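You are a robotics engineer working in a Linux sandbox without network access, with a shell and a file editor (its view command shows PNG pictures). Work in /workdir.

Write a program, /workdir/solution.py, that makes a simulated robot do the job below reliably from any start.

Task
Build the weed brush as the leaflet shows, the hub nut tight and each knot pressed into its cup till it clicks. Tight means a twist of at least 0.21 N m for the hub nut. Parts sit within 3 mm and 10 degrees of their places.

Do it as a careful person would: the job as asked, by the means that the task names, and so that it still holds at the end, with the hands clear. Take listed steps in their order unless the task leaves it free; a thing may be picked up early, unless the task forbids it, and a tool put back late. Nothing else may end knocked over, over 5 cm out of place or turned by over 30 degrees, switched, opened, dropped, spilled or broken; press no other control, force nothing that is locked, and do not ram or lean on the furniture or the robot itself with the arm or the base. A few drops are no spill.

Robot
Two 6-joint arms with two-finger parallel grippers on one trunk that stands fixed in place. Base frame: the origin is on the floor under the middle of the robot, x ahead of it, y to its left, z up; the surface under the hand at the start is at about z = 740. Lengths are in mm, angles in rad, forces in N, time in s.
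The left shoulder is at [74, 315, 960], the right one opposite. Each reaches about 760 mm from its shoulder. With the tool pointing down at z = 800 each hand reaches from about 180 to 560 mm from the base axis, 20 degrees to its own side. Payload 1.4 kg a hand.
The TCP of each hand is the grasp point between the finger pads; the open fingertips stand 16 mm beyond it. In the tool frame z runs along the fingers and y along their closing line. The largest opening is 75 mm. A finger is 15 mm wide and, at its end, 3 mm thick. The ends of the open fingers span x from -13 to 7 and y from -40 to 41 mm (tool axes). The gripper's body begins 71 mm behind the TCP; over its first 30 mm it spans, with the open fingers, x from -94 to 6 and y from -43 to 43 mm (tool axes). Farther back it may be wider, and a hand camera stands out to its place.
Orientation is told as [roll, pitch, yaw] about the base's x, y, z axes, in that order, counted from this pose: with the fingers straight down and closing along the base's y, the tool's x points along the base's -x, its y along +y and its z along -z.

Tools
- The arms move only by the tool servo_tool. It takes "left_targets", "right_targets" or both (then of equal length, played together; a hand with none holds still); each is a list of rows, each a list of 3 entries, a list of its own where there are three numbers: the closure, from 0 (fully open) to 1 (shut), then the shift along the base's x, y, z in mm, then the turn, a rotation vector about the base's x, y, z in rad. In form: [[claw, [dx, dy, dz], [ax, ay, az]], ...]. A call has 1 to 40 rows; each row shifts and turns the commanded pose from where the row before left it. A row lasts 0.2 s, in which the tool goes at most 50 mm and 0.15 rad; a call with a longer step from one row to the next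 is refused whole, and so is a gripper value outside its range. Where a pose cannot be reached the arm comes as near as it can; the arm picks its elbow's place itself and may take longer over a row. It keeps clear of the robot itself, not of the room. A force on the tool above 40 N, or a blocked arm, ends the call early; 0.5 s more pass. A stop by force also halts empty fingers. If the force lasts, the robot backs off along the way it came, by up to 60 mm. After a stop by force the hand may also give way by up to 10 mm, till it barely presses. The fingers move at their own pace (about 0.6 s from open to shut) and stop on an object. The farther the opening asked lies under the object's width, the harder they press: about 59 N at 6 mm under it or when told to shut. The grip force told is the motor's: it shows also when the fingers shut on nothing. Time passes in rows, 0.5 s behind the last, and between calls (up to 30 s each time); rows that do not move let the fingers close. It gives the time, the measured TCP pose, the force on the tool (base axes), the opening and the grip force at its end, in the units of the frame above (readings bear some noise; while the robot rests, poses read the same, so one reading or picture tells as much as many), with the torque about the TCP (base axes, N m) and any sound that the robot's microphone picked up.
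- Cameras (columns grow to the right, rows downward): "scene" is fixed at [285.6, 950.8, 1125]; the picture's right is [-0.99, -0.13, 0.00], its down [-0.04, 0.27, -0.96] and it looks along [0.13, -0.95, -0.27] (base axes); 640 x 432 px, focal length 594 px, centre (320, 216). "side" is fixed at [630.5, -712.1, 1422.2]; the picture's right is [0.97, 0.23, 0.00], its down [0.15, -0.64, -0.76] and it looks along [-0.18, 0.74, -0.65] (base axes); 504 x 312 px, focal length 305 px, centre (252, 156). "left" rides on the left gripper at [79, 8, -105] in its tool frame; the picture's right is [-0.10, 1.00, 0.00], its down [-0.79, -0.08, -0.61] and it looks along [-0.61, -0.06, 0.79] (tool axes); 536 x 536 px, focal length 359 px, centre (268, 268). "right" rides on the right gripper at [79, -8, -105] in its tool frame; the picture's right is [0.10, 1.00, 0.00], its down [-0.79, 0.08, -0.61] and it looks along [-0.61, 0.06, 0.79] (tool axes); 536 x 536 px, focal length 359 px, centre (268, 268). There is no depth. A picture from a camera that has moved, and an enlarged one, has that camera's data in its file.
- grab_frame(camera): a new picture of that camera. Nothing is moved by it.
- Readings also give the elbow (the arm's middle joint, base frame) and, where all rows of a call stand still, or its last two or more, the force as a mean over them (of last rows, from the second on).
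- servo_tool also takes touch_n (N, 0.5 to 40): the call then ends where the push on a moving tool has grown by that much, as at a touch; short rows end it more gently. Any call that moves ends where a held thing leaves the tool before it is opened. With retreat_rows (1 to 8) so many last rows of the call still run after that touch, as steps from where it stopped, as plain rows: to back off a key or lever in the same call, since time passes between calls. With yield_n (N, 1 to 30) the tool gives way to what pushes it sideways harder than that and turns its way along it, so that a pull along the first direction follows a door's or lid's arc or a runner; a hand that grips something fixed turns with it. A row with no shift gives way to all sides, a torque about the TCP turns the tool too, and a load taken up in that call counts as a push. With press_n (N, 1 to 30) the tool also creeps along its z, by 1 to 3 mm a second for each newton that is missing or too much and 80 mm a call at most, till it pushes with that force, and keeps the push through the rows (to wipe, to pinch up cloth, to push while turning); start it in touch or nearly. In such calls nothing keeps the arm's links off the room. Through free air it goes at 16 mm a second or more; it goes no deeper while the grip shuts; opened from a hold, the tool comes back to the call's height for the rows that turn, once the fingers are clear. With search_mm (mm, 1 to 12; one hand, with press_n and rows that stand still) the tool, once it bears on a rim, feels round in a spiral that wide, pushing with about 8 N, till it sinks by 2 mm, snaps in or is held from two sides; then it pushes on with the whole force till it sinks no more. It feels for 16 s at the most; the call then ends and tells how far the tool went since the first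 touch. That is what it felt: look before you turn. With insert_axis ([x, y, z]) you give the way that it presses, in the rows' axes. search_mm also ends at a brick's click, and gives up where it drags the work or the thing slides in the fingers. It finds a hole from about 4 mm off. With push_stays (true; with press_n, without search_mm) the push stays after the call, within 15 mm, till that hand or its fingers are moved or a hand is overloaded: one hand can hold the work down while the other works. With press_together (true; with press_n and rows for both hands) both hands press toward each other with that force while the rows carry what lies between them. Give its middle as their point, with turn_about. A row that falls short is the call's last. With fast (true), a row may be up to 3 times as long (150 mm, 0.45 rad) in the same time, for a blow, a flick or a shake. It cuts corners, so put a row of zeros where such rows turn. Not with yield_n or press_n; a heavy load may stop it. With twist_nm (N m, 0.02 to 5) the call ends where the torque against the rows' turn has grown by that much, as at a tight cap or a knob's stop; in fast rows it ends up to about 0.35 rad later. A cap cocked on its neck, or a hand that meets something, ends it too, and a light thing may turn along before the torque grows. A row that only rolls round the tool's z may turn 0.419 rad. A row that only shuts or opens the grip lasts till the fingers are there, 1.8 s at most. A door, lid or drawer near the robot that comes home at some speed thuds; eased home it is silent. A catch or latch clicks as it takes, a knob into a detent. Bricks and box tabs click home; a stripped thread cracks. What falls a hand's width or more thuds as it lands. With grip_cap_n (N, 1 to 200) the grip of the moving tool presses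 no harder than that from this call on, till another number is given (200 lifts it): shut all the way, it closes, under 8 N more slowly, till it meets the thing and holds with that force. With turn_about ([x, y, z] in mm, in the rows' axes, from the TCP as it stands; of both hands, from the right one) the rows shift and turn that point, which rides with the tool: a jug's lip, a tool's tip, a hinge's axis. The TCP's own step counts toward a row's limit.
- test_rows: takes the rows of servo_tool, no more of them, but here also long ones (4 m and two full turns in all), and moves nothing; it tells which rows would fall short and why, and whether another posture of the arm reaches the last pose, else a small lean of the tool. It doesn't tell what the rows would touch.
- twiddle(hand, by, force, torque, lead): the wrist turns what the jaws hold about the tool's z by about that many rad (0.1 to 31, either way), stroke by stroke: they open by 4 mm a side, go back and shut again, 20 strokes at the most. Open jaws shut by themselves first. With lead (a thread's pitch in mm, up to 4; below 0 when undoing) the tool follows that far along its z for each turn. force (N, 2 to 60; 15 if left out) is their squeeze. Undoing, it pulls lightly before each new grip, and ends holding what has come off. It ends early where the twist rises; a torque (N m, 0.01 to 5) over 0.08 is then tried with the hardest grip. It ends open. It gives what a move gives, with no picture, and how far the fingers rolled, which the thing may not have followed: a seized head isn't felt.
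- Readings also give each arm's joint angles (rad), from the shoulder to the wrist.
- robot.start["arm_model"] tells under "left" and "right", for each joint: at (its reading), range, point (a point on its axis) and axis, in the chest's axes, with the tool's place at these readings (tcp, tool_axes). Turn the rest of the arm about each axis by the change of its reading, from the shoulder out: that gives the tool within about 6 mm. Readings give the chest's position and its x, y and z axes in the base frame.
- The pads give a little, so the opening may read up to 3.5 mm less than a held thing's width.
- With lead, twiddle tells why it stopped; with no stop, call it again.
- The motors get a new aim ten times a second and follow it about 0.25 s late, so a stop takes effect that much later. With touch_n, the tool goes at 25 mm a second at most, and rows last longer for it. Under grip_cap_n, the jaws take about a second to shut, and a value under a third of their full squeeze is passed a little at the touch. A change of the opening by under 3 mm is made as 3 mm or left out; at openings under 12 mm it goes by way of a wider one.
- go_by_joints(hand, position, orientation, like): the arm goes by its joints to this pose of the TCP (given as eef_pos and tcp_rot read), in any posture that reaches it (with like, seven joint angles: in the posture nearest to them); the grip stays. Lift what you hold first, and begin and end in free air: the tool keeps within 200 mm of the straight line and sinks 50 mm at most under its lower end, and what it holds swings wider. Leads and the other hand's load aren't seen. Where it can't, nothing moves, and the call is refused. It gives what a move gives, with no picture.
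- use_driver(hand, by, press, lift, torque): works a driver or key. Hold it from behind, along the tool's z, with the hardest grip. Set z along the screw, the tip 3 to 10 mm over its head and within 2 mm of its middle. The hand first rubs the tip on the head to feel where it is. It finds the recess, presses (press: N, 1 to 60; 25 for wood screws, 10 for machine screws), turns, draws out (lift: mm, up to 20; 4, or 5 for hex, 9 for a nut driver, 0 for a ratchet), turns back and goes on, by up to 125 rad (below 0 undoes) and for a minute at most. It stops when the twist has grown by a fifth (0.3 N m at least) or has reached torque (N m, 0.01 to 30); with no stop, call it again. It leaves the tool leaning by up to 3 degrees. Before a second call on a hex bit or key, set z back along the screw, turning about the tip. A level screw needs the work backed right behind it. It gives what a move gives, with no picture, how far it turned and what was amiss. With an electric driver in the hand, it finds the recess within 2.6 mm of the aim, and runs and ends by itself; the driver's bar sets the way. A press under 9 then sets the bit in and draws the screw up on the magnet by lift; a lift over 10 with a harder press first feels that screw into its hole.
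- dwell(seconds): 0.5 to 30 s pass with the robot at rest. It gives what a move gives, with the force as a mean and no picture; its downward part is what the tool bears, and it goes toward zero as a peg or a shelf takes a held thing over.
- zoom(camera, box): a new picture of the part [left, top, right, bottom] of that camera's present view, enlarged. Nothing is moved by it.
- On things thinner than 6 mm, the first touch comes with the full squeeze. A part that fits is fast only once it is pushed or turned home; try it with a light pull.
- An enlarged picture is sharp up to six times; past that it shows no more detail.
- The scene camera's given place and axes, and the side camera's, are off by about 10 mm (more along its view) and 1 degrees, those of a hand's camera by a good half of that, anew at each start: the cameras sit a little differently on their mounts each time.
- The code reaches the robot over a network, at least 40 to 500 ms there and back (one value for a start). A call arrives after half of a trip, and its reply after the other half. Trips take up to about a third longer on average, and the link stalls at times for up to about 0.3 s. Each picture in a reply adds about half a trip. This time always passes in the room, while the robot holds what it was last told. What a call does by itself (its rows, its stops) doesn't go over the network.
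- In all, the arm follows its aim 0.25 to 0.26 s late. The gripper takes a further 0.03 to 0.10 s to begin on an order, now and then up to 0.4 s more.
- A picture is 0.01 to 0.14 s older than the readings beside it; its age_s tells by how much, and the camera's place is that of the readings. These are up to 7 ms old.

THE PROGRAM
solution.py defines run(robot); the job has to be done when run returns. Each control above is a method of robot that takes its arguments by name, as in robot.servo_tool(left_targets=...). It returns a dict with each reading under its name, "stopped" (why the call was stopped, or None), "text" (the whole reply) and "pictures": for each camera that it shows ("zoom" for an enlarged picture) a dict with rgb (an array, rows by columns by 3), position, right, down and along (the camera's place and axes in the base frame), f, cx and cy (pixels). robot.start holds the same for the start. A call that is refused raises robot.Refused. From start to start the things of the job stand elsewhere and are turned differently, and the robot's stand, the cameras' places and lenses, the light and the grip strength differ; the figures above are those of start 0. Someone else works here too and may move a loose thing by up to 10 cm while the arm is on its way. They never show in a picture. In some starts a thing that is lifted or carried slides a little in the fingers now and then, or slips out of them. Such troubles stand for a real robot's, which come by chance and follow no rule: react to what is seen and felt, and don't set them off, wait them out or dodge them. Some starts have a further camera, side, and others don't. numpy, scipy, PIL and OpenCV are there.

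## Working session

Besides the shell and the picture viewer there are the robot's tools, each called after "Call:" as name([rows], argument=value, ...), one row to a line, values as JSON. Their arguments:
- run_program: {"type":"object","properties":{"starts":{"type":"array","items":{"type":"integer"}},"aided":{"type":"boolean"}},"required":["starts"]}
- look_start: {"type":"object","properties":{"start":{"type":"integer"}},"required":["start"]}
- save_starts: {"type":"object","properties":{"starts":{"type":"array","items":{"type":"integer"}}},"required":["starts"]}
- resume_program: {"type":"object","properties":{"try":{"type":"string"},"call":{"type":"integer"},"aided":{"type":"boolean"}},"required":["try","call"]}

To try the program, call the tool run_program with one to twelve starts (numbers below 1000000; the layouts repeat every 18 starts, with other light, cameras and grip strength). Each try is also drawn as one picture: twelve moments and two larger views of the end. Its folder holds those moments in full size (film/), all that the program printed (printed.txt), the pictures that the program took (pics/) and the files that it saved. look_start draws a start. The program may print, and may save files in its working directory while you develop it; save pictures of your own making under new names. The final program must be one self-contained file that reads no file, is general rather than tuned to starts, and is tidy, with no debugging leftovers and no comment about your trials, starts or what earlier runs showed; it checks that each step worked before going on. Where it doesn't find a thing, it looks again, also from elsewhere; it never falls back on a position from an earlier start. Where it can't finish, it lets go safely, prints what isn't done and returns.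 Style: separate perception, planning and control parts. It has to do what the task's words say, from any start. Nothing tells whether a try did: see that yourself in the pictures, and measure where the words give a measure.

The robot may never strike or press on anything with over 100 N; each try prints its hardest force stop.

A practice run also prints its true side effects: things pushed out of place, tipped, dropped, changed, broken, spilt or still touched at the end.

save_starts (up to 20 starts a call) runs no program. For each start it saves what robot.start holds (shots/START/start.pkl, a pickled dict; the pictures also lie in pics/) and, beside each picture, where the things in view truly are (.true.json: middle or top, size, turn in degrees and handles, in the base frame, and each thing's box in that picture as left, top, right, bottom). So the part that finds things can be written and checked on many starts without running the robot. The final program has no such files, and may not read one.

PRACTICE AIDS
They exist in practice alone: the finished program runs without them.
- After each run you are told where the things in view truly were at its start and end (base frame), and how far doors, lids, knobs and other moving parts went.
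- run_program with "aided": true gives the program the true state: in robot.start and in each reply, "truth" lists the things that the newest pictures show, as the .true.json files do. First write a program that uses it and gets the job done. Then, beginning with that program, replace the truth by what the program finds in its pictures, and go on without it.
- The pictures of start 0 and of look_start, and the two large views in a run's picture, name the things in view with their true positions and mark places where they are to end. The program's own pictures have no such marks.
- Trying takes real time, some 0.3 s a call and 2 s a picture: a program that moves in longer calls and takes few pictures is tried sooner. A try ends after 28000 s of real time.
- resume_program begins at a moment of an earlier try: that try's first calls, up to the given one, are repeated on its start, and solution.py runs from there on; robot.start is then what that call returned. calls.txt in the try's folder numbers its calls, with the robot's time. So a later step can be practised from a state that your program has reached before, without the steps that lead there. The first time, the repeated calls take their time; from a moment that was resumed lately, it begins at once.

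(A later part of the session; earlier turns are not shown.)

```bash
cd /workdir; cat src/10_base.py src/15_bench.py
```

```text
"""Builds the weed brush: drive hub, hub nut, then six white, six brown and six black knots.

The file has five parts: geometry, perception, planning, control and the job itself.
Lengths are in mm and angles in rad. Poses are 4 x 4 matrices in the base frame.
"""
import copy
import functools
import itertools
from dataclasses import dataclass, replace

import cv2
import numpy as np
from scipy import ndimage
from scipy.optimize import least_squares, minimize
from scipy.spatial.distance import cdist
from scipy.spatial.transform import Rotation

# ======================================================================================
# Geometry: the parts' dimensions, poses and the arms' kinematics
# ======================================================================================

DEG = np.pi / 180
UP = np.array([0.0, 0.0, 1.0])
HANDS = ("left", "right")
SIDE = {"left": 1.0, "right": -1.0}

BOARD_Z = 749.0
BOARD_THICKNESS = 9.0
CUP_TOP = 22.0           # over the board
CUP_HEIGHT = 13.0
CUP_DEPTH = 11.5
HUB_DEPTH = 12.5         # of the seated hub's foot under the cups' rims
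HEXAGON_HEIGHT = 10.0    # over the seated hub's foot
THREAD_LENGTH = 8.0      # that the nut travels
THREAD_PITCH = 1.25
NUT_DEPTH = 7.5          # that the nut slides down the spindle before it meets the thread
CUP_RADIUS = 12.6
DISC_RADIUS = 118.0
SPINDLE_TOP = 40.0       # over the board
_angles = np.r_[np.arange(6) * 60 + 30, np.arange(12) * 30] * DEG
_radii = np.r_[[56.0] * 6, [101.0] * 12]
CUPS = np.c_[_radii * np.cos(_angles), _radii * np.sin(_angles), np.zeros(18)]
CUP_COLOURS = ["white"] * 6 + ["brown", "black"] * 6

# The board's frame has its origin over the spindle, level with the cups' rims; x points to the leaflet.
RACK_THICKNESS = 12.0
RACKS = np.array([[-35.4, side * 251.0, RACK_THICKNESS - CUP_TOP] for side in (1, -1)])
RACK_HALF = np.array([78.0, 74.0])
HOLES = np.array([rack + [x, y, 0] for rack in RACKS for x in (-60, 0, 60) for y in (-56, 0, 56)])
MARKS = np.r_[CUPS, HOLES]
BOARD_LOW, BOARD_HIGH = np.array([-180.0, -425.0]), np.array([128.0, 425.0])

PEG = np.array([88.0, 88.0])

# Outlines of the parts, which are all round: (height over the foot, radius).
OUTLINES = {"knot": np.array([[0, 7], [24, 7], [61, 12.5]]),
            "hub": np.array([[0, 22], [15, 22.0]]),
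            "nut": np.array([[0, 15], [21, 15.0]])}
COLOURS = ("white", "brown", "black")
COUNTS = {"hub": 1, "nut": 1, "knot": len(CUPS)}

FULL_OPENING = 75.0
FINGER_TIP = 16.0        # beyond the TCP
BACKLASH = 0.1 * DEG


def unit(v):
    v = np.asarray(v, float)
    return v / np.maximum(np.linalg.norm(v, axis=-1, keepdims=True), 1e-9)


def turn(vector):
    """Rotation matrix of a rotation vector."""
    return Rotation.from_rotvec(vector).as_matrix()


def turn_vector(matrix):
    return Rotation.from_matrix(matrix).as_rotvec()


def turn_between(first, second):
    """The angles between poses' orientations."""
    return np.arccos(np.clip(((first[..., :3, :3] * second[..., :3, :3]).sum((-1, -2)) - 1) / 2, -1, 1))


def about(axis, angle):
    """Rotation matrices about the x, y or z axis (0, 1, 2) for an array of angles."""
    angle = np.asarray(angle, float)
    i, j = (axis + 1) % 3, (axis + 2) % 3
    matrix = np.zeros(angle.shape + (3, 3))
    matrix[..., axis, axis] = 1
    matrix[..., i, i] = matrix[..., j, j] = np.cos(angle)
    matrix[..., j, i] = np.sin(angle)
    matrix[..., i, j] = -np.sin(angle)
    return matrix


def pose(rotation, position):
    rotation, position = np.asarray(rotation, float), np.asarray(position, float)
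    shape = np.broadcast_shapes(rotation.shape[:-2], position.shape[:-1])
    matrix = np.zeros(shape + (4, 4))
    matrix[..., :3, :3], matrix[..., :3, 3], matrix[..., 3, 3] = rotation, position, 1
    return matrix


def inverse(matrix):
    return np.linalg.inv(matrix)


def carry(matrix, points):
    """Points given in a frame, expressed in that frame's parent."""
    return np.asarray(points, float) @ matrix[:3, :3].T + matrix[:3, 3]


def shifted(matrix, shift):
    matrix = matrix.copy()
    matrix[..., :3, 3] += shift
    return matrix


def nudged(matrix, step, pivot):
    """A pose turned by step[:3] about a pivot and shifted by step[3:]."""
    rotation = turn(step[:3])
    return pose(rotation, pivot - rotation @ pivot + step[3:]) @ matrix


def across(axis):
    """Two unit vectors square to an axis and to each other."""
    first = unit(np.cross(axis, UP if abs(axis[2]) < 0.9 else [1.0, 0.0, 0.0]))
    return first, np.cross(axis, first)


def wrap(angle, period=2 * np.pi):
    return (angle + period / 2) % period - period / 2


def leaning(heading, lean=0.0, roll=0.0, tip=0.0):
    """Tool orientation: fingers down, leant toward a heading, tipped sideways and rolled."""
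    return about(2, heading) @ about(1, np.pi - np.asarray(lean)) @ about(0, tip) @ about(2, roll)


def corner_distance(*gaps):
    """Signed distance to a solid, from the signed gaps to its faces along square directions."""
    return np.sqrt(sum(np.maximum(gap, 0) ** 2 for gap in gaps)) + np.minimum(functools.reduce(np.maximum, gaps), 0)


def trunk_distance(points):
    """Signed distance from the robot's cross bar and from the arms' stands on it."""
    x, y, z = np.moveaxis(points, -1, 0)
    return np.minimum(corner_distance(x - 165, abs(y) - 430, abs(z - 831) - 35),
                      corner_distance(np.hypot(x - 60, abs(y) - 300) - 64, z - 1011))


def placed(tools, balls):
    """Balls (x, y, z, radius) given in the tool frame, at tool poses."""
    centres = balls[:, :3] @ np.swapaxes(tools[..., :3, :3], -1, -2) + tools[..., None, :3, 3]
    return np.concatenate([centres, np.broadcast_to(balls[:, 3:], centres.shape[:-1] + (1,))], -1)


# The corners of a hand, with the margin by which the robot keeps them off its trunk.
GUARD_BALLS = np.array([[x, side * y, z, radius] for side in (1, -1) for x, y, z, radius in (
    (-3, 37, 0, 14), (-8, 47, -55, 21), (-79, 46, -62, 21), (-74, 7, -131, 16), (85, 8, -125, 15), (-44, 0, -166, 38))])


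class Linkage:
    """Closed-form kinematics of an arm.

    The angles are: heading, shoulder, elbow, wrist pitch, wrist tip and roll.
    """

    def __init__(self, model, chest):
        point = np.array(model["point"]) + chest
        axis, at = np.array(model["axis"]), model["at"]
        self.base = np.array([point[0, 0], point[0, 1], point[1, 2]])
        self.shoulder = np.linalg.norm((point[1] - point[0])[:2])
        self.upper = np.linalg.norm(point[3] - point[1])
        forearm = point[4] - point[3]
        self.fore = np.linalg.norm(forearm)
        self.bend = at[1] + at[3] - np.arccos(forearm[2] / self.fore)
        to_axis = point[5] - point[4]
        link = to_axis - unit(axis[5]) * (to_axis @ unit(axis[5]))
        self.wrist = np.linalg.norm(link)
        self.hand = np.array(model["tool_axes"]) @ (model["tcp"] + chest - point[4] - link)
        ranges = np.array(model["range"])[[0, 1, 3, 4, 5, 6]]
        ranges[0] = np.sort(ranges[0] * axis[0, 2])
        ranges[2, 0] = self.bend
        ranges[4] -= ranges[4].mean()
        self.low, self.high = ranges.T

    def _plane(self, q):
        """Elbow, wrist and flange as (out, up) in the arm's plane."""
        slopes = [q[..., 1], q[..., 1] + q[..., 2] - self.bend, q[..., 1:4].sum(-1)]
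        steps = [length * np.stack([np.sin(slope), np.cos(slope)], -1)
                 for length, slope in zip((self.upper, self.fore, self.wrist), slopes)]
        return np.cumsum(steps, axis=0) + [self.shoulder, 0]

    def joints_at(self, q):
        """Places of the elbow, the wrist and the flange."""
        plane = self._plane(q)
        out = plane[..., 0]
        return self.base + np.stack([out * np.cos(q[..., 0]), out * np.sin(q[..., 0]), plane[..., 1]], -1)

    def forward(self, q):
        rotation = about(2, q[..., 0]) @ about(1, q[..., 1:4].sum(-1)) @ about(0, q[..., 4]) @ about(2, q[..., 5])
        return pose(rotation, self.joints_at(q)[2] + rotation @ self.hand)

    def solve(self, tool):
        """Angles for tool poses; a pose out of reach gets an elbow angle under its range."""
        rotation = tool[..., :3, :3]
        flange = tool[..., :3, 3] - rotation @ self.hand - self.base
        heading = np.arctan2(flange[..., 1], flange[..., 0])
        local = about(2, -heading) @ rotation
        slope = np.arctan2(local[..., 0, 2], local[..., 2, 2]) % (2 * np.pi)
        out = np.hypot(flange[..., 0], flange[..., 1]) - self.shoulder - self.wrist * np.sin(slope)
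        up = flange[..., 2] - self.wrist * np.cos(slope)
        cosine = (out ** 2 + up ** 2 - self.upper ** 2 - self.fore ** 2) / (2 * self.upper * self.fore)
        knee = np.arccos(np.clip(cosine, -1, 1))
        shoulder = np.arctan2(out, up) - np.arctan2(self.fore * np.sin(knee), self.upper + self.fore * np.cos(knee))
        elbow = knee + self.bend
        return np.stack([heading, shoulder, elbow - np.maximum(cosine - 1, 0), slope - shoulder - elbow,
                         -np.arcsin(np.clip(local[..., 1, 2], -1, 1)),
                         np.arctan2(local[..., 1, 0], local[..., 1, 1])], -1)

    def slack(self, q):
        """Distance of the tightest joint from its end; a nearly straight elbow and the trunk count as ends."""
        spare = np.array([0, 0, 0.3, 0, 0.3, 0])
        guard = placed(self.forward(q), GUARD_BALLS)
        return np.minimum(np.minimum(q - self.low - spare, self.high - q - spare).min(-1),
                          (trunk_distance(guard[..., :3]) - guard[..., 3]).min(-1) / 150)

    def loads(self, q):
        """Gravity's lever on each joint, in arm lengths, about its usual value."""
        elbow, wrist, flange = self._plane(q)[..., 0]
        slope = q[..., 1:4].sum(-1)
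        mass = about(1, slope) @ about(0, q[..., 4]) @ about(2, q[..., 5]) @ (self.hand * [1, 1, 0.5])
        hand = flange + mass[..., 0]
        zero = np.zeros_like(hand)
        return np.stack([zero, (elbow + wrist + hand) / 1000 - 1, (wrist + hand - 2 * elbow) / 500 - 1,
                         (hand - wrist) / 150, -np.cos(slope) * mass[..., 1] / 80, zero], -1)


class ArmModel:
    """An arm's true pose from its readings: the trunk's tilt, joint offsets, sag and the camera's mount."""

    def __init__(self, hand, start):
        self.hand = hand
        self.linkage = Linkage(start["arm_model"][hand], np.array(start["chest position"]))
        self.told_mount = inverse(told_tool(start, hand)) @ told_camera(start["pictures"][hand])
        self.mount = self.told_mount.copy()
        self.stand = np.eye(4)
        self.offset, self.sag, self.shift = np.zeros(6), np.zeros(6), np.zeros(3)
        self.heading, self.backlash = self.linkage.solve(told_tool(start, hand))[0], 0.0

    def note(self, told):
        """Keeps track of the backlash of the upright joint, which gravity does not take up."""
        heading = self.linkage.solve(told)[0]
        self.heading, self.backlash = heading, np.clip(self.backlash + heading - self.heading, -BACKLASH, BACKLASH)

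    def angles_at(self, told):
        """The joints' readings at a told tool pose, less the backlash."""
        return self.linkage.solve(told) - self.backlash * np.eye(6)[0]

    def true_tool(self, told):
        linkage = self.linkage
        drift = 100 * (linkage.solve(shifted(linkage.forward(told), self.shift / 100)) - told)
        return self.stand @ linkage.forward(told + drift + self.offset + self.sag * linkage.loads(told))

    def rough_angles(self, tool):
        true = self.linkage.solve(shifted(inverse(self.stand) @ tool, -self.shift)) - self.offset
        return true - self.sag * self.linkage.loads(true)

    def angles_for(self, tool):
        """The readings at which the tool truly has this pose."""
        aim = tool
        for _ in range(3):
            miss = (tool - self.true_tool(self.rough_angles(aim)))[..., :3, 3]
            aim = shifted(aim, np.clip(miss, -3, 3))
        return self.rough_angles(aim)

    def slack(self, tool):
        return self.linkage.slack(self.rough_angles(tool))

    def heading_to(self, point):
        return np.arctan2(point[1] - self.linkage.base[1], point[0] - self.linkage.base[0])


def told_tool(reply, hand):
    rotation = Rotation.from_euler("xyz", reply[hand + "_tcp_rot"]).as_matrix()
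    return pose(rotation @ np.diag([-1.0, 1.0, -1.0]), reply[hand + "_eef_pos"])


def told_camera(picture):
    u, _, v = np.linalg.svd(np.array([picture["right"], picture["down"], picture["along"]]).T)
    return pose(u @ v, picture["position"])


def poses_between(first, second, count):
    """Poses along the straight line and the shortest turn from one pose to another."""
    share = np.linspace(0, 1, count)[:, None]
    rotation = turn(share * turn_vector(second[:3, :3] @ first[:3, :3].T)) @ first[:3, :3]
    return pose(rotation, first[:3, 3] + share * (second[:3, 3] - first[:3, 3]))



# ---- the parts and the bench as solids -----------------------------------------------

def round_distance(shape, foot, axis, points):
    """Signed distance of points from a round part."""
    heights, radii = OUTLINES[shape].T
    offset = points - foot
    height = offset @ axis
    radius = np.sqrt(np.maximum((offset ** 2).sum(-1) - height ** 2, 0))
    return corner_distance(radius - np.interp(height, heights, radii), abs(height - heights[-1] / 2) - heights[-1] / 2)


@dataclass(eq=False)
class Part:
    """A part where it was last seen. Its axis runs from its foot (a knot's ferrule) to its head."""
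    shape: str
    foot: np.ndarray
    axis: np.ndarray
    colour: str = ""
    corner: np.ndarray = None    # the hub: direction of a corner of its hexagon
    fitted: bool = False
    clearness: float = 0.0       # with which it last showed
    failures: int = 0
    tried: tuple = ()            # tool poses from which the fingers did not get it
    tones: tuple = ()            # a knot: its colour against the wood's, in each picture

    @property
    def name(self):
        return f"{self.colour} {self.shape}".strip()

    @property
    def length(self):
        return OUTLINES[self.shape][-1, 0]

    @property
    def middle(self):
        return self.at(self.length / 2)

    def at(self, height):
        return self.foot + np.multiply.outer(height, self.axis)

    def distance(self, points):
        return round_distance(self.shape, self.foot, self.axis, points)

    def surface(self, step=8.0, around=10):
        """Points on the part's side."""
        heights = np.linspace(0, self.length, int(np.ceil(self.length / step)) + 1)
        angles = np.arange(around) * 2 * np.pi / around
        ring = np.c_[np.cos(angles), np.sin(angles)] @ np.array(across(self.axis))
        radii = np.interp(heights, *OUTLINES[self.shape].T)
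        return (self.at(heights)[:, None] + radii[:, None, None] * ring).reshape(-1, 3)

    def moved(self, motion):
        """A copy that a rigid motion has carried along."""
        corner = None if self.corner is None else motion[:3, :3] @ self.corner
        return replace(self, foot=carry(motion, self.foot), axis=motion[:3, :3] @ self.axis, corner=corner)


class Bench:
    """The board and the disc as they stand, and the parts that are not in a hand."""

    def __init__(self, board):
        self.board, self.disc = board, board.copy()
        self.parts = []

    @property
    def marks(self):
        return np.r_[carry(self.disc, CUPS), carry(self.board, HOLES)]

    def listed(self, shape):
        return [part for part in self.parts if part.shape == shape]

    def free_cups(self, colour):
        feet = [knot.foot for knot in self.listed("knot") if knot.fitted]
        return [cup for cup, place in enumerate(carry(self.disc, CUPS))
                if CUP_COLOURS[cup] == colour and all(np.linalg.norm(foot - place) > 25 for foot in feet)]

    def move_disc(self, motion):
        """Notes a motion of the disc, and with it of the parts that are fitted."""
        self.disc = motion @ self.disc
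        self.parts = [part.moved(motion) if part.fitted else part for part in self.parts]

    def on_board(self, points):
        """Points in the board's axes: x, y and the height over the board."""
        local = carry(inverse(self.board), points)
        return local[..., 0], local[..., 1], local[..., 2] + CUP_TOP

    def ground(self, points):
        """Signed distance from the table and the board."""
        x, y, z = self.on_board(points)
        middle, half = (BOARD_HIGH + BOARD_LOW) / 2, (BOARD_HIGH - BOARD_LOW) / 2
        return np.minimum(z + BOARD_THICKNESS, corner_distance(abs(x - middle[0]) - half[0], abs(y) - half[1], z))

    def fixture(self, points):
        """Signed distance from the racks, the pegs and the disc with its cups and spindle."""
        x, y, z = self.on_board(points)
        rack = corner_distance(abs(x - RACKS[0, 0]) - RACK_HALF[0], abs(abs(y) - RACKS[0, 1]) - RACK_HALF[1],
                               z - RACK_THICKNESS)
        peg = corner_distance(np.hypot(abs(x) - PEG[0], abs(y) - PEG[1]) - 4, z - 11)
        local = carry(inverse(self.disc), points)
        radius, angle = np.hypot(local[..., 0], local[..., 1]), np.arctan2(local[..., 1], local[..., 0])
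        inner = radius < 78.5
        ring = np.where(inner, 56.0, 101.0)
        apart = np.where(inner, wrap(angle - np.pi / 6, np.pi / 3), wrap(angle, np.pi / 6))
        to_cup = np.sqrt(np.maximum(radius ** 2 + ring ** 2 - 2 * radius * ring * np.cos(apart), 0))
        return functools.reduce(np.minimum, [
            rack, peg, corner_distance(radius - DISC_RADIUS, z - CUP_TOP + CUP_HEIGHT),
            corner_distance(to_cup - CUP_RADIUS, z - CUP_TOP), corner_distance(radius - 9, z - SPINDLE_TOP)])

    def surroundings(self, points):
        """Distance from the leaflet, from whatever lies beyond the board's ends, and from the robot's trunk."""
        x, y, z = self.on_board(points)
        leaflet = corner_distance((145 + 0.45 * z - x) / 1.1, abs(y) - 260, z - 260)
        beyond = corner_distance(455 + 0.15 * z - abs(y), z - 130)
        return functools.reduce(np.minimum, [leaflet, beyond, trunk_distance(points)])

    def support(self, points):
        """Signed distance from all that a part can rest on."""
        return np.minimum(self.ground(points), self.fixture(points))

    def level(self, points):
        """Height of the flat surface under points: the table, the board, a rack or the disc."""
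        x, y, z = self.on_board(points)
        board = (x > BOARD_LOW[0]) & (x < BOARD_HIGH[0]) & (abs(y) < BOARD_HIGH[1])
        rack = (abs(x - RACKS[0, 0]) < RACK_HALF[0]) & (abs(abs(y) - RACKS[0, 1]) < RACK_HALF[1])
        return BOARD_Z + np.select([np.hypot(x, y) < DISC_RADIUS, rack, board],
                                   [CUP_TOP - CUP_HEIGHT + 1, RACK_THICKNESS, 0], -BOARD_THICKNESS)

    def others(self, points, parts=None, reach=25.0):
        """Signed distance from some or all of the parts, up to a reach."""
        flat = points.reshape(-1, 3)
        distance = np.full(len(flat), reach)
        low, high = flat.min(0), flat.max(0)
        for part in self.parts if parts is None else parts:
            middle, radius = part.middle, part.length / 2 + 22 + reach
            if (middle + radius > low).all() and (middle - radius < high).all():
                near = np.flatnonzero(((flat - middle) ** 2).sum(1) < radius ** 2)
                distance[near] = np.minimum(distance[near], part.distance(flat[near]))
        return distance.reshape(points.shape[:-1])
```

```bash
cd /workdir; cat src/20_view.py
```

```text
# ======================================================================================
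# Perception: pictures, calibration on the fingers and the disc, and the parts
# ======================================================================================

class View:
    """A hand camera's picture, placed in the base frame through the arm's model."""

    def __init__(self, picture, model, opening):
        self.rgb = picture["rgb"]
        self.focal = picture["f"]
        self.centre = np.array([picture["cx"], picture["cy"]]) - 0.5
        self.size = np.array(self.rgb.shape[1::-1])
        self.model, self.opening = model, opening
        self.angles = model.angles_at(told_camera(picture) @ inverse(model.told_mount))
        self.place()

    def place(self, camera=None):
        self.camera = self.model.true_tool(self.angles) @ self.model.mount if camera is None else camera
        self.tool = self.camera @ inverse(self.model.mount)
        self.eye = self.camera[:3, 3]

    def project(self, points, camera=None):
        camera = self.camera if camera is None else camera
        local = (np.asarray(points, float) - camera[:3, 3]) @ camera[:3, :3]
        return local[..., :2] / np.maximum(local[..., 2:], 1.0) * self.focal + self.centre

    def rays(self, pixels):
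        flat = (np.asarray(pixels, float) - self.centre) / self.focal
        return unit(np.concatenate([flat, np.ones(flat.shape[:-1] + (1,))], -1) @ self.camera[:3, :3].T)

    def scale_at(self, point):
        """Pixels per mm at a point."""
        return self.focal / max((point - self.eye) @ self.camera[:3, 2], 1.0)

    def inside(self, pixels, border=1):
        return ((pixels > border) & (pixels < self.size - 1 - border)).all(-1)

    def logs(self, blur=0.0):
        """Logarithms of the colours, in which light and shade are mere offsets."""
        image = np.log(self.rgb.astype(np.float32) + 15)
        return cv2.GaussianBlur(image, (0, 0), blur) if blur else image

    def cover(self, bodies):
        """Mask of the pixels that convex bodies, each given by its corners, cover."""
        mask = np.zeros(self.rgb.shape[:2], np.uint8)
        for corners in bodies:
            if ((corners - self.eye) @ self.camera[:3, 2]).min() > 5:
                outline = cv2.convexHull(np.clip(self.project(corners), -3e4, 3e4).astype(np.int32))
                cv2.fillConvexPoly(mask, outline, 1)
        return mask

    def own_hand(self, margin=1.0):
        """Mask of the pixels that this camera's own gripper covers."""
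        return self.cover(gripper_bodies(self.tool, self.opening, margin))


def gripper_bodies(tool, opening, margin):
    """A gripper's body and fingers, each by its corners."""
    bodies = [np.array([[x, y, z] for x in (-96, 8) for y in (-50, 50) for z in (-66, -100)], float)]
    for sign, piece in itertools.product((1, -1), FINGER_PIECES):
        grown = piece + margin * np.sign(piece - piece.mean(0))
        bodies.append((grown + [0, opening / 2, 0]) * [1, sign, 1])
    return [carry(tool, body) for body in bodies]


def sample(image, pixels):
    """An image's values at sub-pixel places of any array shape."""
    flat = np.asarray(pixels, np.float32).reshape(-1, 2)
    count = len(flat)
    flat = np.resize(flat, (-(-count // 1024), 1024, 2)) if count > 1024 else flat[None]
    values = cv2.remap(image, flat[..., 0], flat[..., 1], cv2.INTER_LINEAR, borderMode=cv2.BORDER_REPLICATE)
    return values.reshape((-1,) + image.shape[2:])[:count].reshape(np.shape(pixels)[:-1] + image.shape[2:])


def level_grid(centre, half, step):
    """Points of a level square: rows go along y, columns along x."""
    ticks = np.arange(-half, half + step / 2, step)
    x, y = np.meshgrid(ticks, ticks)
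    return np.stack([x, y, 0 * x], -1) + centre


def peaks(score, spacing, floor):
    """(row, column) of the local maxima over a floor, the best first."""
    found = np.argwhere((score == ndimage.maximum_filter(score, spacing)) & (score > floor))
    return found[np.argsort(-score[tuple(found.T)])]


def parabola_peak(values, index):
    """Sub-sample place of the maximum at an inner index of a 1-D array."""
    before, at, after = values[index - 1:index + 2]
    return index + 0.5 * (before - after) / min(before - 2 * at + after, -1e-9)


# ---- the camera's mount, from the fingers' outline -----------------------------------

# A finger in the tool frame, with y counted from its pad.
FINGER_PIECES = [
    np.array([[6, 0, 16], [6, 3, 16], [-5, 0, 16], [-5, 3, 16],
              [6, 1, -14], [6, 8.5, -14], [-28, 0.5, -14], [-28, 8, -14]], float),
    np.array([[6, 1, -14], [6, 8.5, -14], [-28, 0.5, -14], [-28, 8, -14],
              [6, 3, -48], [6, 23, -48], [-56, 1, -48], [-56, 16, -48]], float),
    np.array([[6, 3, -48], [6, 23, -48], [-56, 1, -48], [-56, 16, -48],
              [6, 3, -70], [6, 24, -70], [-94, 1, -70], [-94, 24, -70]], float)]
FINGER_OUTLINE = np.array([[6, 21, -45.4], [6, 7.9, -13.9], [5.8, 2.6, 14.6], [5.2, 0.3, 15.9],
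                           [-4.7, 0, 15.1], [-42, 1.2, -31]])
FINGER_SAMPLES = (14, 12, 4, 6, 14)
GRIP_POINT = np.array([5.5, 0.0, 15.5])


def finger_outline(opening):
    """Points on the fingers' outline as the camera sees it, and the outline's direction there."""
    points, directions = [], []
    for sign in (1, -1):
        corners = (FINGER_OUTLINE + [0, opening / 2, 0]) * [1, sign, 1]
        for first, second, count in zip(corners, corners[1:], FINGER_SAMPLES):
            points += list(first + np.linspace(0.12, 0.88, count)[:, None] * (second - first))
            directions += [unit(second - first)] * count
    return np.array(points), np.array(directions)


def normals_at(view, points, directions, camera=None):
    """Pixels of points on curves, and the curves' normals in the picture."""
    pixels = view.project(points, camera)
    along = unit(view.project(points + 0.1 * directions, camera) - pixels)
    return pixels, np.stack([along[..., 1], -along[..., 0]], -1)


def steady_edges(views):
    """Strength of the edges that stay put in pictures from several places."""
    strengths = []
    for view in views:
        image = view.logs(0.8)
        strengths.append(np.sqrt((cv2.Sobel(image, -1, 1, 0) ** 2 + cv2.Sobel(image, -1, 0, 1) ** 2).sum(2)))
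    return np.median(strengths, axis=0)


def fit_mount(views):
    """The camera's pose on the gripper, from pictures that show the open fingers."""
    view, told = views[0], views[0].model.told_mount
    edges = steady_edges(views)
    points, directions = finger_outline(view.opening)
    soft = cv2.GaussianBlur(np.minimum(edges, 0.8), (0, 0), 1.5) - cv2.GaussianBlur(np.minimum(edges, 0.8), (0, 0), 6)
    sideways = np.arange(-13, 13.1, 0.5)
    shifts = np.array(list(itertools.product(sideways, sideways, np.arange(-26, 27, 2.0)))) @ told[:3, :3].T
    few = points[::2]
    scores = np.concatenate([sample(soft, view.project(few - part[:, None], told)).mean(1)
                             for part in np.array_split(shifts, 20)])
    step = np.r_[np.zeros(3), shifts[scores.argmax()]]
    for reach in (4, 3, 2, 2):
        pixels, normals = normals_at(view, points, directions, nudged(told, step, GRIP_POINT))
        ticks = np.linspace(-reach, reach, 8 * reach + 1)
        profile = sample(edges, pixels[:, None] + ticks[:, None] * normals[:, None])
        weights = (profile / profile.max(1, keepdims=True)) ** 6
        seen = pixels + normals * (weights @ ticks / weights.sum(1))[:, None]

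        def misfit(x):
            apart = ((view.project(points, nudged(told, x, GRIP_POINT)) - seen) * normals).sum(1)
            return np.r_[apart * view.inside(seen), x[:3] / (0.6 * DEG)]

        step = least_squares(misfit, step, loss="soft_l1", f_scale=0.5, x_scale=[0.01] * 3 + [1] * 3).x
    return nudged(told, step, GRIP_POINT)


# ---- the disc ------------------------------------------------------------------------

# Bands (inner radius, outer radius, weight) of the filters for a cup's rim and a rack's hole.
CUP_BANDS = [(9.0, 12.0, 1.0), (4.8, 7.2, -0.6), (13.3, 15.3, -0.4)]
HOLE_BANDS = [(8.3, 11.5, 1.0), (4.0, 7.0, -1.0)]


def ring_response(image, visible, step, bands=CUP_BANDS):
    """A ring filter over the visible pixels of a level picture, and how much of the ring is visible."""
    radius = np.linalg.norm(level_grid(np.zeros(3), 16, step), axis=-1)
    response, share = 0, 1
    for low, high, weight in bands:
        mask = ((radius > low) & (radius < high)).astype(np.float32)
        count = cv2.filter2D(visible, -1, mask, borderType=cv2.BORDER_CONSTANT)
        response = response + weight * cv2.filter2D(image * visible, -1, mask) / np.maximum(count, 1)
        share = np.minimum(share, count / mask.sum())
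    return response, share


def clean_hole(image, visible, step):
    """Level picture of how well an evenly dark spot of a hole's size stands in evenly light wood."""
    mean = [ring_response(image, visible, step, [(low, high, 1.0)])[0] for low, high, _ in HOLE_BANDS]
    square = ring_response(image ** 2, visible, step, [HOLE_BANDS[0]])[0]
    return mean[0] - mean[1] - 3 * np.sqrt(np.maximum(square - mean[0] ** 2, 0))


def is_orange(logs):
    return (logs[..., 0] - logs[..., 1] > 0.25) & (logs[..., 0] - logs[..., 2] > 0.4)


def fit_camera(view, points, pixels, sway=(5 * DEG, 50.0)):
    """The camera pose that brings points onto pixels, held near the present one by (rad, mm)."""
    pivot = view.tool[:3, 3]
    noise = 0.25 * np.array([view.scale_at(point) for point in points])[:, None]

    def misfit(x):
        apart = (view.project(points, nudged(view.camera, x, pivot)) - pixels) / noise
        apart = apart / (1 + (apart ** 2).sum(1, keepdims=True) / 4) ** 0.35
        return np.r_[apart.ravel(), x[:3] / sway[0], x[3:] / np.asarray(sway[1])]

    step = least_squares(misfit, np.zeros(6), x_scale=[0.005] * 3 + [1] * 3).x
    return nudged(view.camera, step, pivot)


def match_cup_pattern(spots):
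    """Pairs spots (complex numbers) with the cups; gives (cups, spots), or None."""
    cups = CUPS[:, 0] + 1j * CUPS[:, 1]
    best, guess = 0, None
    for i, j in itertools.permutations(range(len(spots)), 2):
        if not 38 < abs(spots[j] - spots[i]) < 78:
            continue
        for a, b in ((0, 1), (6, 7), (7, 8)):
            factor = (spots[j] - spots[i]) / (cups[b] - cups[a])
            middle = spots[i] - factor * cups[a]
            placed = middle + abs(factor) * np.exp(1j * wrap(np.angle(factor), np.pi / 3)) * cups
            score = np.exp(-(abs(placed[:, None] - spots).min(1) / 9) ** 2).sum()
            if score > best:
                best, guess = score, placed
    if guess is None:
        return None
    for tolerance in (12, 10, 8, 4):
        apart = abs(guess[:, None] - spots)
        paired = np.flatnonzero(apart.min(1) < tolerance)
        if len(paired) < 7:
            return None
        partners = apart.argmin(1)[paired]
        warp = cv2.findHomography(CUPS[paired, :2], np.c_[spots.real, spots.imag][partners], cv2.RANSAC, 4)[0]
        if warp is None:
            return None
        guess = cv2.perspectiveTransform(CUPS[None, :, :2], warp)[0] @ [1, 1j]
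    return (paired, partners) if len(paired) >= 10 else None


def find_disc(view, middle, half=260):
    """The disc's pose (at the cups' rims) as it appears near a place, and a camera pose to go with it."""
    grid = level_grid([middle[0], middle[1], BOARD_Z + CUP_TOP], half, 1.0)
    pixels = view.project(grid)
    image = sample(view.logs(), pixels)
    visible = (view.inside(pixels) & (sample(view.own_hand(3), pixels) == 0)).astype(np.float32)
    response, share = ring_response(image[..., 1], visible, 1.0)
    orange = cv2.blur(is_orange(image).astype(np.float32), (25, 25))
    found = peaks(response * (share > 0.9) * (orange > 0.25), 25, 0.08)[:28]
    places = grid[tuple(found.T)]
    match = match_cup_pattern(places[:, 0] + 1j * places[:, 1]) if len(found) >= 10 else None
    if match is None:
        return None
    cups, seen = CUPS[match[0]], places[match[1]]
    model, actual = cups[:, :2] @ [1, 1j], seen[:, :2] @ [1, 1j]
    heading = np.angle(np.vdot(model - model.mean(), actual - actual.mean()))
    disc = pose(about(2, heading), seen.mean(0) - about(2, heading) @ cups.mean(0))
    return disc, fit_camera(view, carry(disc, cups), view.project(seen))


def hole_maps(view, board, reach):
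    """For each rack hole, how well one shows at each shift within reach of its expected place."""
    green, hidden = view.logs(0.5)[..., 1], view.own_hand(2)
    maps = []
    for hole in carry(board, HOLES):
        spots = view.project(level_grid(hole, reach + 16, 1.0))
        visible = (view.inside(spots) & (sample(hidden, spots) == 0)).astype(np.float32)
        seen = cv2.erode(visible, np.ones((23, 23))) * (unit(view.eye - hole)[2] > 0.3)
        maps.append((np.clip(clean_hole(sample(green, spots), visible, 1.0), 0, 0.5) * seen)[16:-16, 16:-16])
    return np.array(maps)


def face_board(views, disc):
    """The board's pose: the disc's, turned by the sixth of a turn that puts the racks in their places."""
    boards = [disc @ pose(about(2, sixth * np.pi / 3), np.zeros(3)) for sixth in range(6)]
    return max(boards, key=lambda board: sum(hole_maps(view, board, 3).max((1, 2)).sum() for view in views))


def align_with_racks(view, board, reach=26):
    """Shifts a view's camera so that the racks' holes come roughly into their places."""
    total = cv2.GaussianBlur(cv2.dilate(hole_maps(view, board, reach).transpose(1, 2, 0), np.ones((3, 3))).sum(2), (0, 0), 1.5)
    row, column = np.unravel_index(total.argmax(), total.shape)
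    if total.max() > 0.5:
        view.place(shifted(view.camera, [reach - column, reach - row, 0]))


def sight_marks(view, places, hidden, reach, marks):
    """Indices and pixels of the cups and holes that show within reach of their expected places."""
    step = 0.4
    green = view.logs(0.5)[..., 1]
    span = int(reach / step)
    indices, pixels = [], []
    for index in marks:
        centre = places[index]
        if unit(view.eye - centre)[2] < 0.3 or not view.inside(view.project(centre), -10):
            continue
        grid = level_grid(centre, 16 + span * step, step)
        spots = view.project(grid)
        visible = (view.inside(spots) & (sample(hidden, spots) == 0)).astype(np.float32)
        if visible.mean() < 0.4:
            continue
        is_cup, image = index < len(CUPS), sample(green, spots)
        response, share = ring_response(image, visible, step, CUP_BANDS if is_cup else HOLE_BANDS)
        middle = len(grid) // 2
        window = np.s_[middle - span:middle + span + 1, middle - span:middle + span + 1]
        response = response[window]
        row, column = np.unravel_index(response.argmax(), response.shape)
        if not (0 < min(row, column) and max(row, column) < 2 * span):
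            continue
        clear = response.max() if is_cup else clean_hole(image, visible, step)[window][row, column]
        if clear > 0.1 and share[window][row, column] > (0.7 if is_cup else 0.95):
            shift = np.array([parabola_peak(response[row], column), parabola_peak(response[:, column], row), span])
            indices.append(index)
            pixels.append(view.project(centre + (shift - span) * step))
    return np.array(indices, int), np.array(pixels).reshape(-1, 2)


@dataclass
class Sighting:
    """Marks seen in one view, with the weights that allow for the arm model's own scatter."""
    view: View
    marks: np.ndarray
    pixels: np.ndarray
    weights: np.ndarray


def sight_board(view, board, reach=3.0, marks=range(len(MARKS)), least=4):
    """Sets a view's camera pose right by the board's marks; gives the Sighting, or None."""
    hidden, places = view.own_hand(2), carry(board, MARKS)
    for search in (reach, 2.5):
        found, pixels = sight_marks(view, places, hidden, search, marks)
        if len(found) < least:
            return None
        points = places[found]
        view.place(fit_camera(view, points, pixels, sway=(2 * DEG, 20.0)))
    scales = np.array([view.scale_at(point) for point in points])
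    good = np.linalg.norm(view.project(points) - pixels, axis=1) < 0.5 + 0.6 * scales
    if good.sum() < max(least, 0.6 * len(found)):
        return None
    points, base = points[good], view.project(points[good])
    scatter = np.diag([0.15 * DEG] * 3 + [0.5] * 3)
    effects = np.array([(view.project(points, nudged(view.camera, step, view.tool[:3, 3])) - base).ravel()
                        for step in scatter])
    covariance = effects.T @ effects + np.diag(np.repeat(0.2 + 0.15 * scales[good], 2) ** 2)
    return Sighting(view, found[good], pixels[good], np.linalg.inv(np.linalg.cholesky(covariance)))


def place_by_disc(view, disc):
    """Sets a view's camera pose right by the disc alone; tells whether that shows well enough."""
    view.place()
    found = find_disc(view, disc[:3, 3], half=220)
    if found:
        view.place(disc @ inverse(found[0]) @ found[1])
    return bool(found and sight_board(view, disc, marks=range(len(CUPS))))


def calibrate(models, finger_mounts, sightings, board):
    """Fits both arms' models and the board's pose to all sightings; gives the board's pose."""
    spread = np.r_[np.array([1.0, 1.5, 1.0, 3.0, 2.5, 2.5]) * DEG, np.array([0.01, 0.5, 0.5, 1.0, 0.7, 0.01]) * DEG,
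                   [0.3 * DEG] * 3, [0.3] * 3, [2.0] * 3, [0.4 * DEG, 1.5 * DEG]]
    home = np.array([0, 20, 90, 70, 0, 0]) * DEG
    board_spread = np.array([100.0, 100.0, 10 * DEG])
    middle, heading = np.r_[board[:2, 3], BOARD_Z + CUP_TOP], np.arctan2(board[1, 0], board[0, 0])

    def adopt(x):
        for hand, values in zip(HANDS, x[3:].reshape(2, -1) * spread):
            model = models[hand]
            model.offset, model.sag = values[:6], values[6:12]
            model.mount = nudged(finger_mounts[hand], values[12:18], GRIP_POINT)
            model.stand = nudged(np.eye(4), np.r_[values[21:], np.zeros(4)], model.linkage.base)
            astray = model.stand @ model.linkage.forward(home + model.offset) - model.linkage.forward(home)
            model.shift = values[18:21] - astray[:3, 3]
        change = x[:3] * board_spread
        return pose(about(2, heading + change[2]), middle + [change[0], change[1], 0])

    def misfit(x):
        marks = carry(adopt(x), MARKS)
        parts = [x]
        for hand, model in models.items():
            own = [sighting for sighting in sightings if sighting.view.model.hand == hand]
            cameras = model.true_tool(np.array([sighting.view.angles for sighting in own])) @ model.mount
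            for sighting, camera in zip(own, cameras):
                apart = sighting.weights @ (sighting.view.project(marks[sighting.marks], camera) - sighting.pixels).ravel()
                parts.append(apart / (1 + apart @ apart / (4 * len(apart))) ** 0.3)
        return np.concatenate(parts)

    return adopt(least_squares(misfit, np.zeros(3 + 2 * len(spread)), max_nfev=25).x)
```

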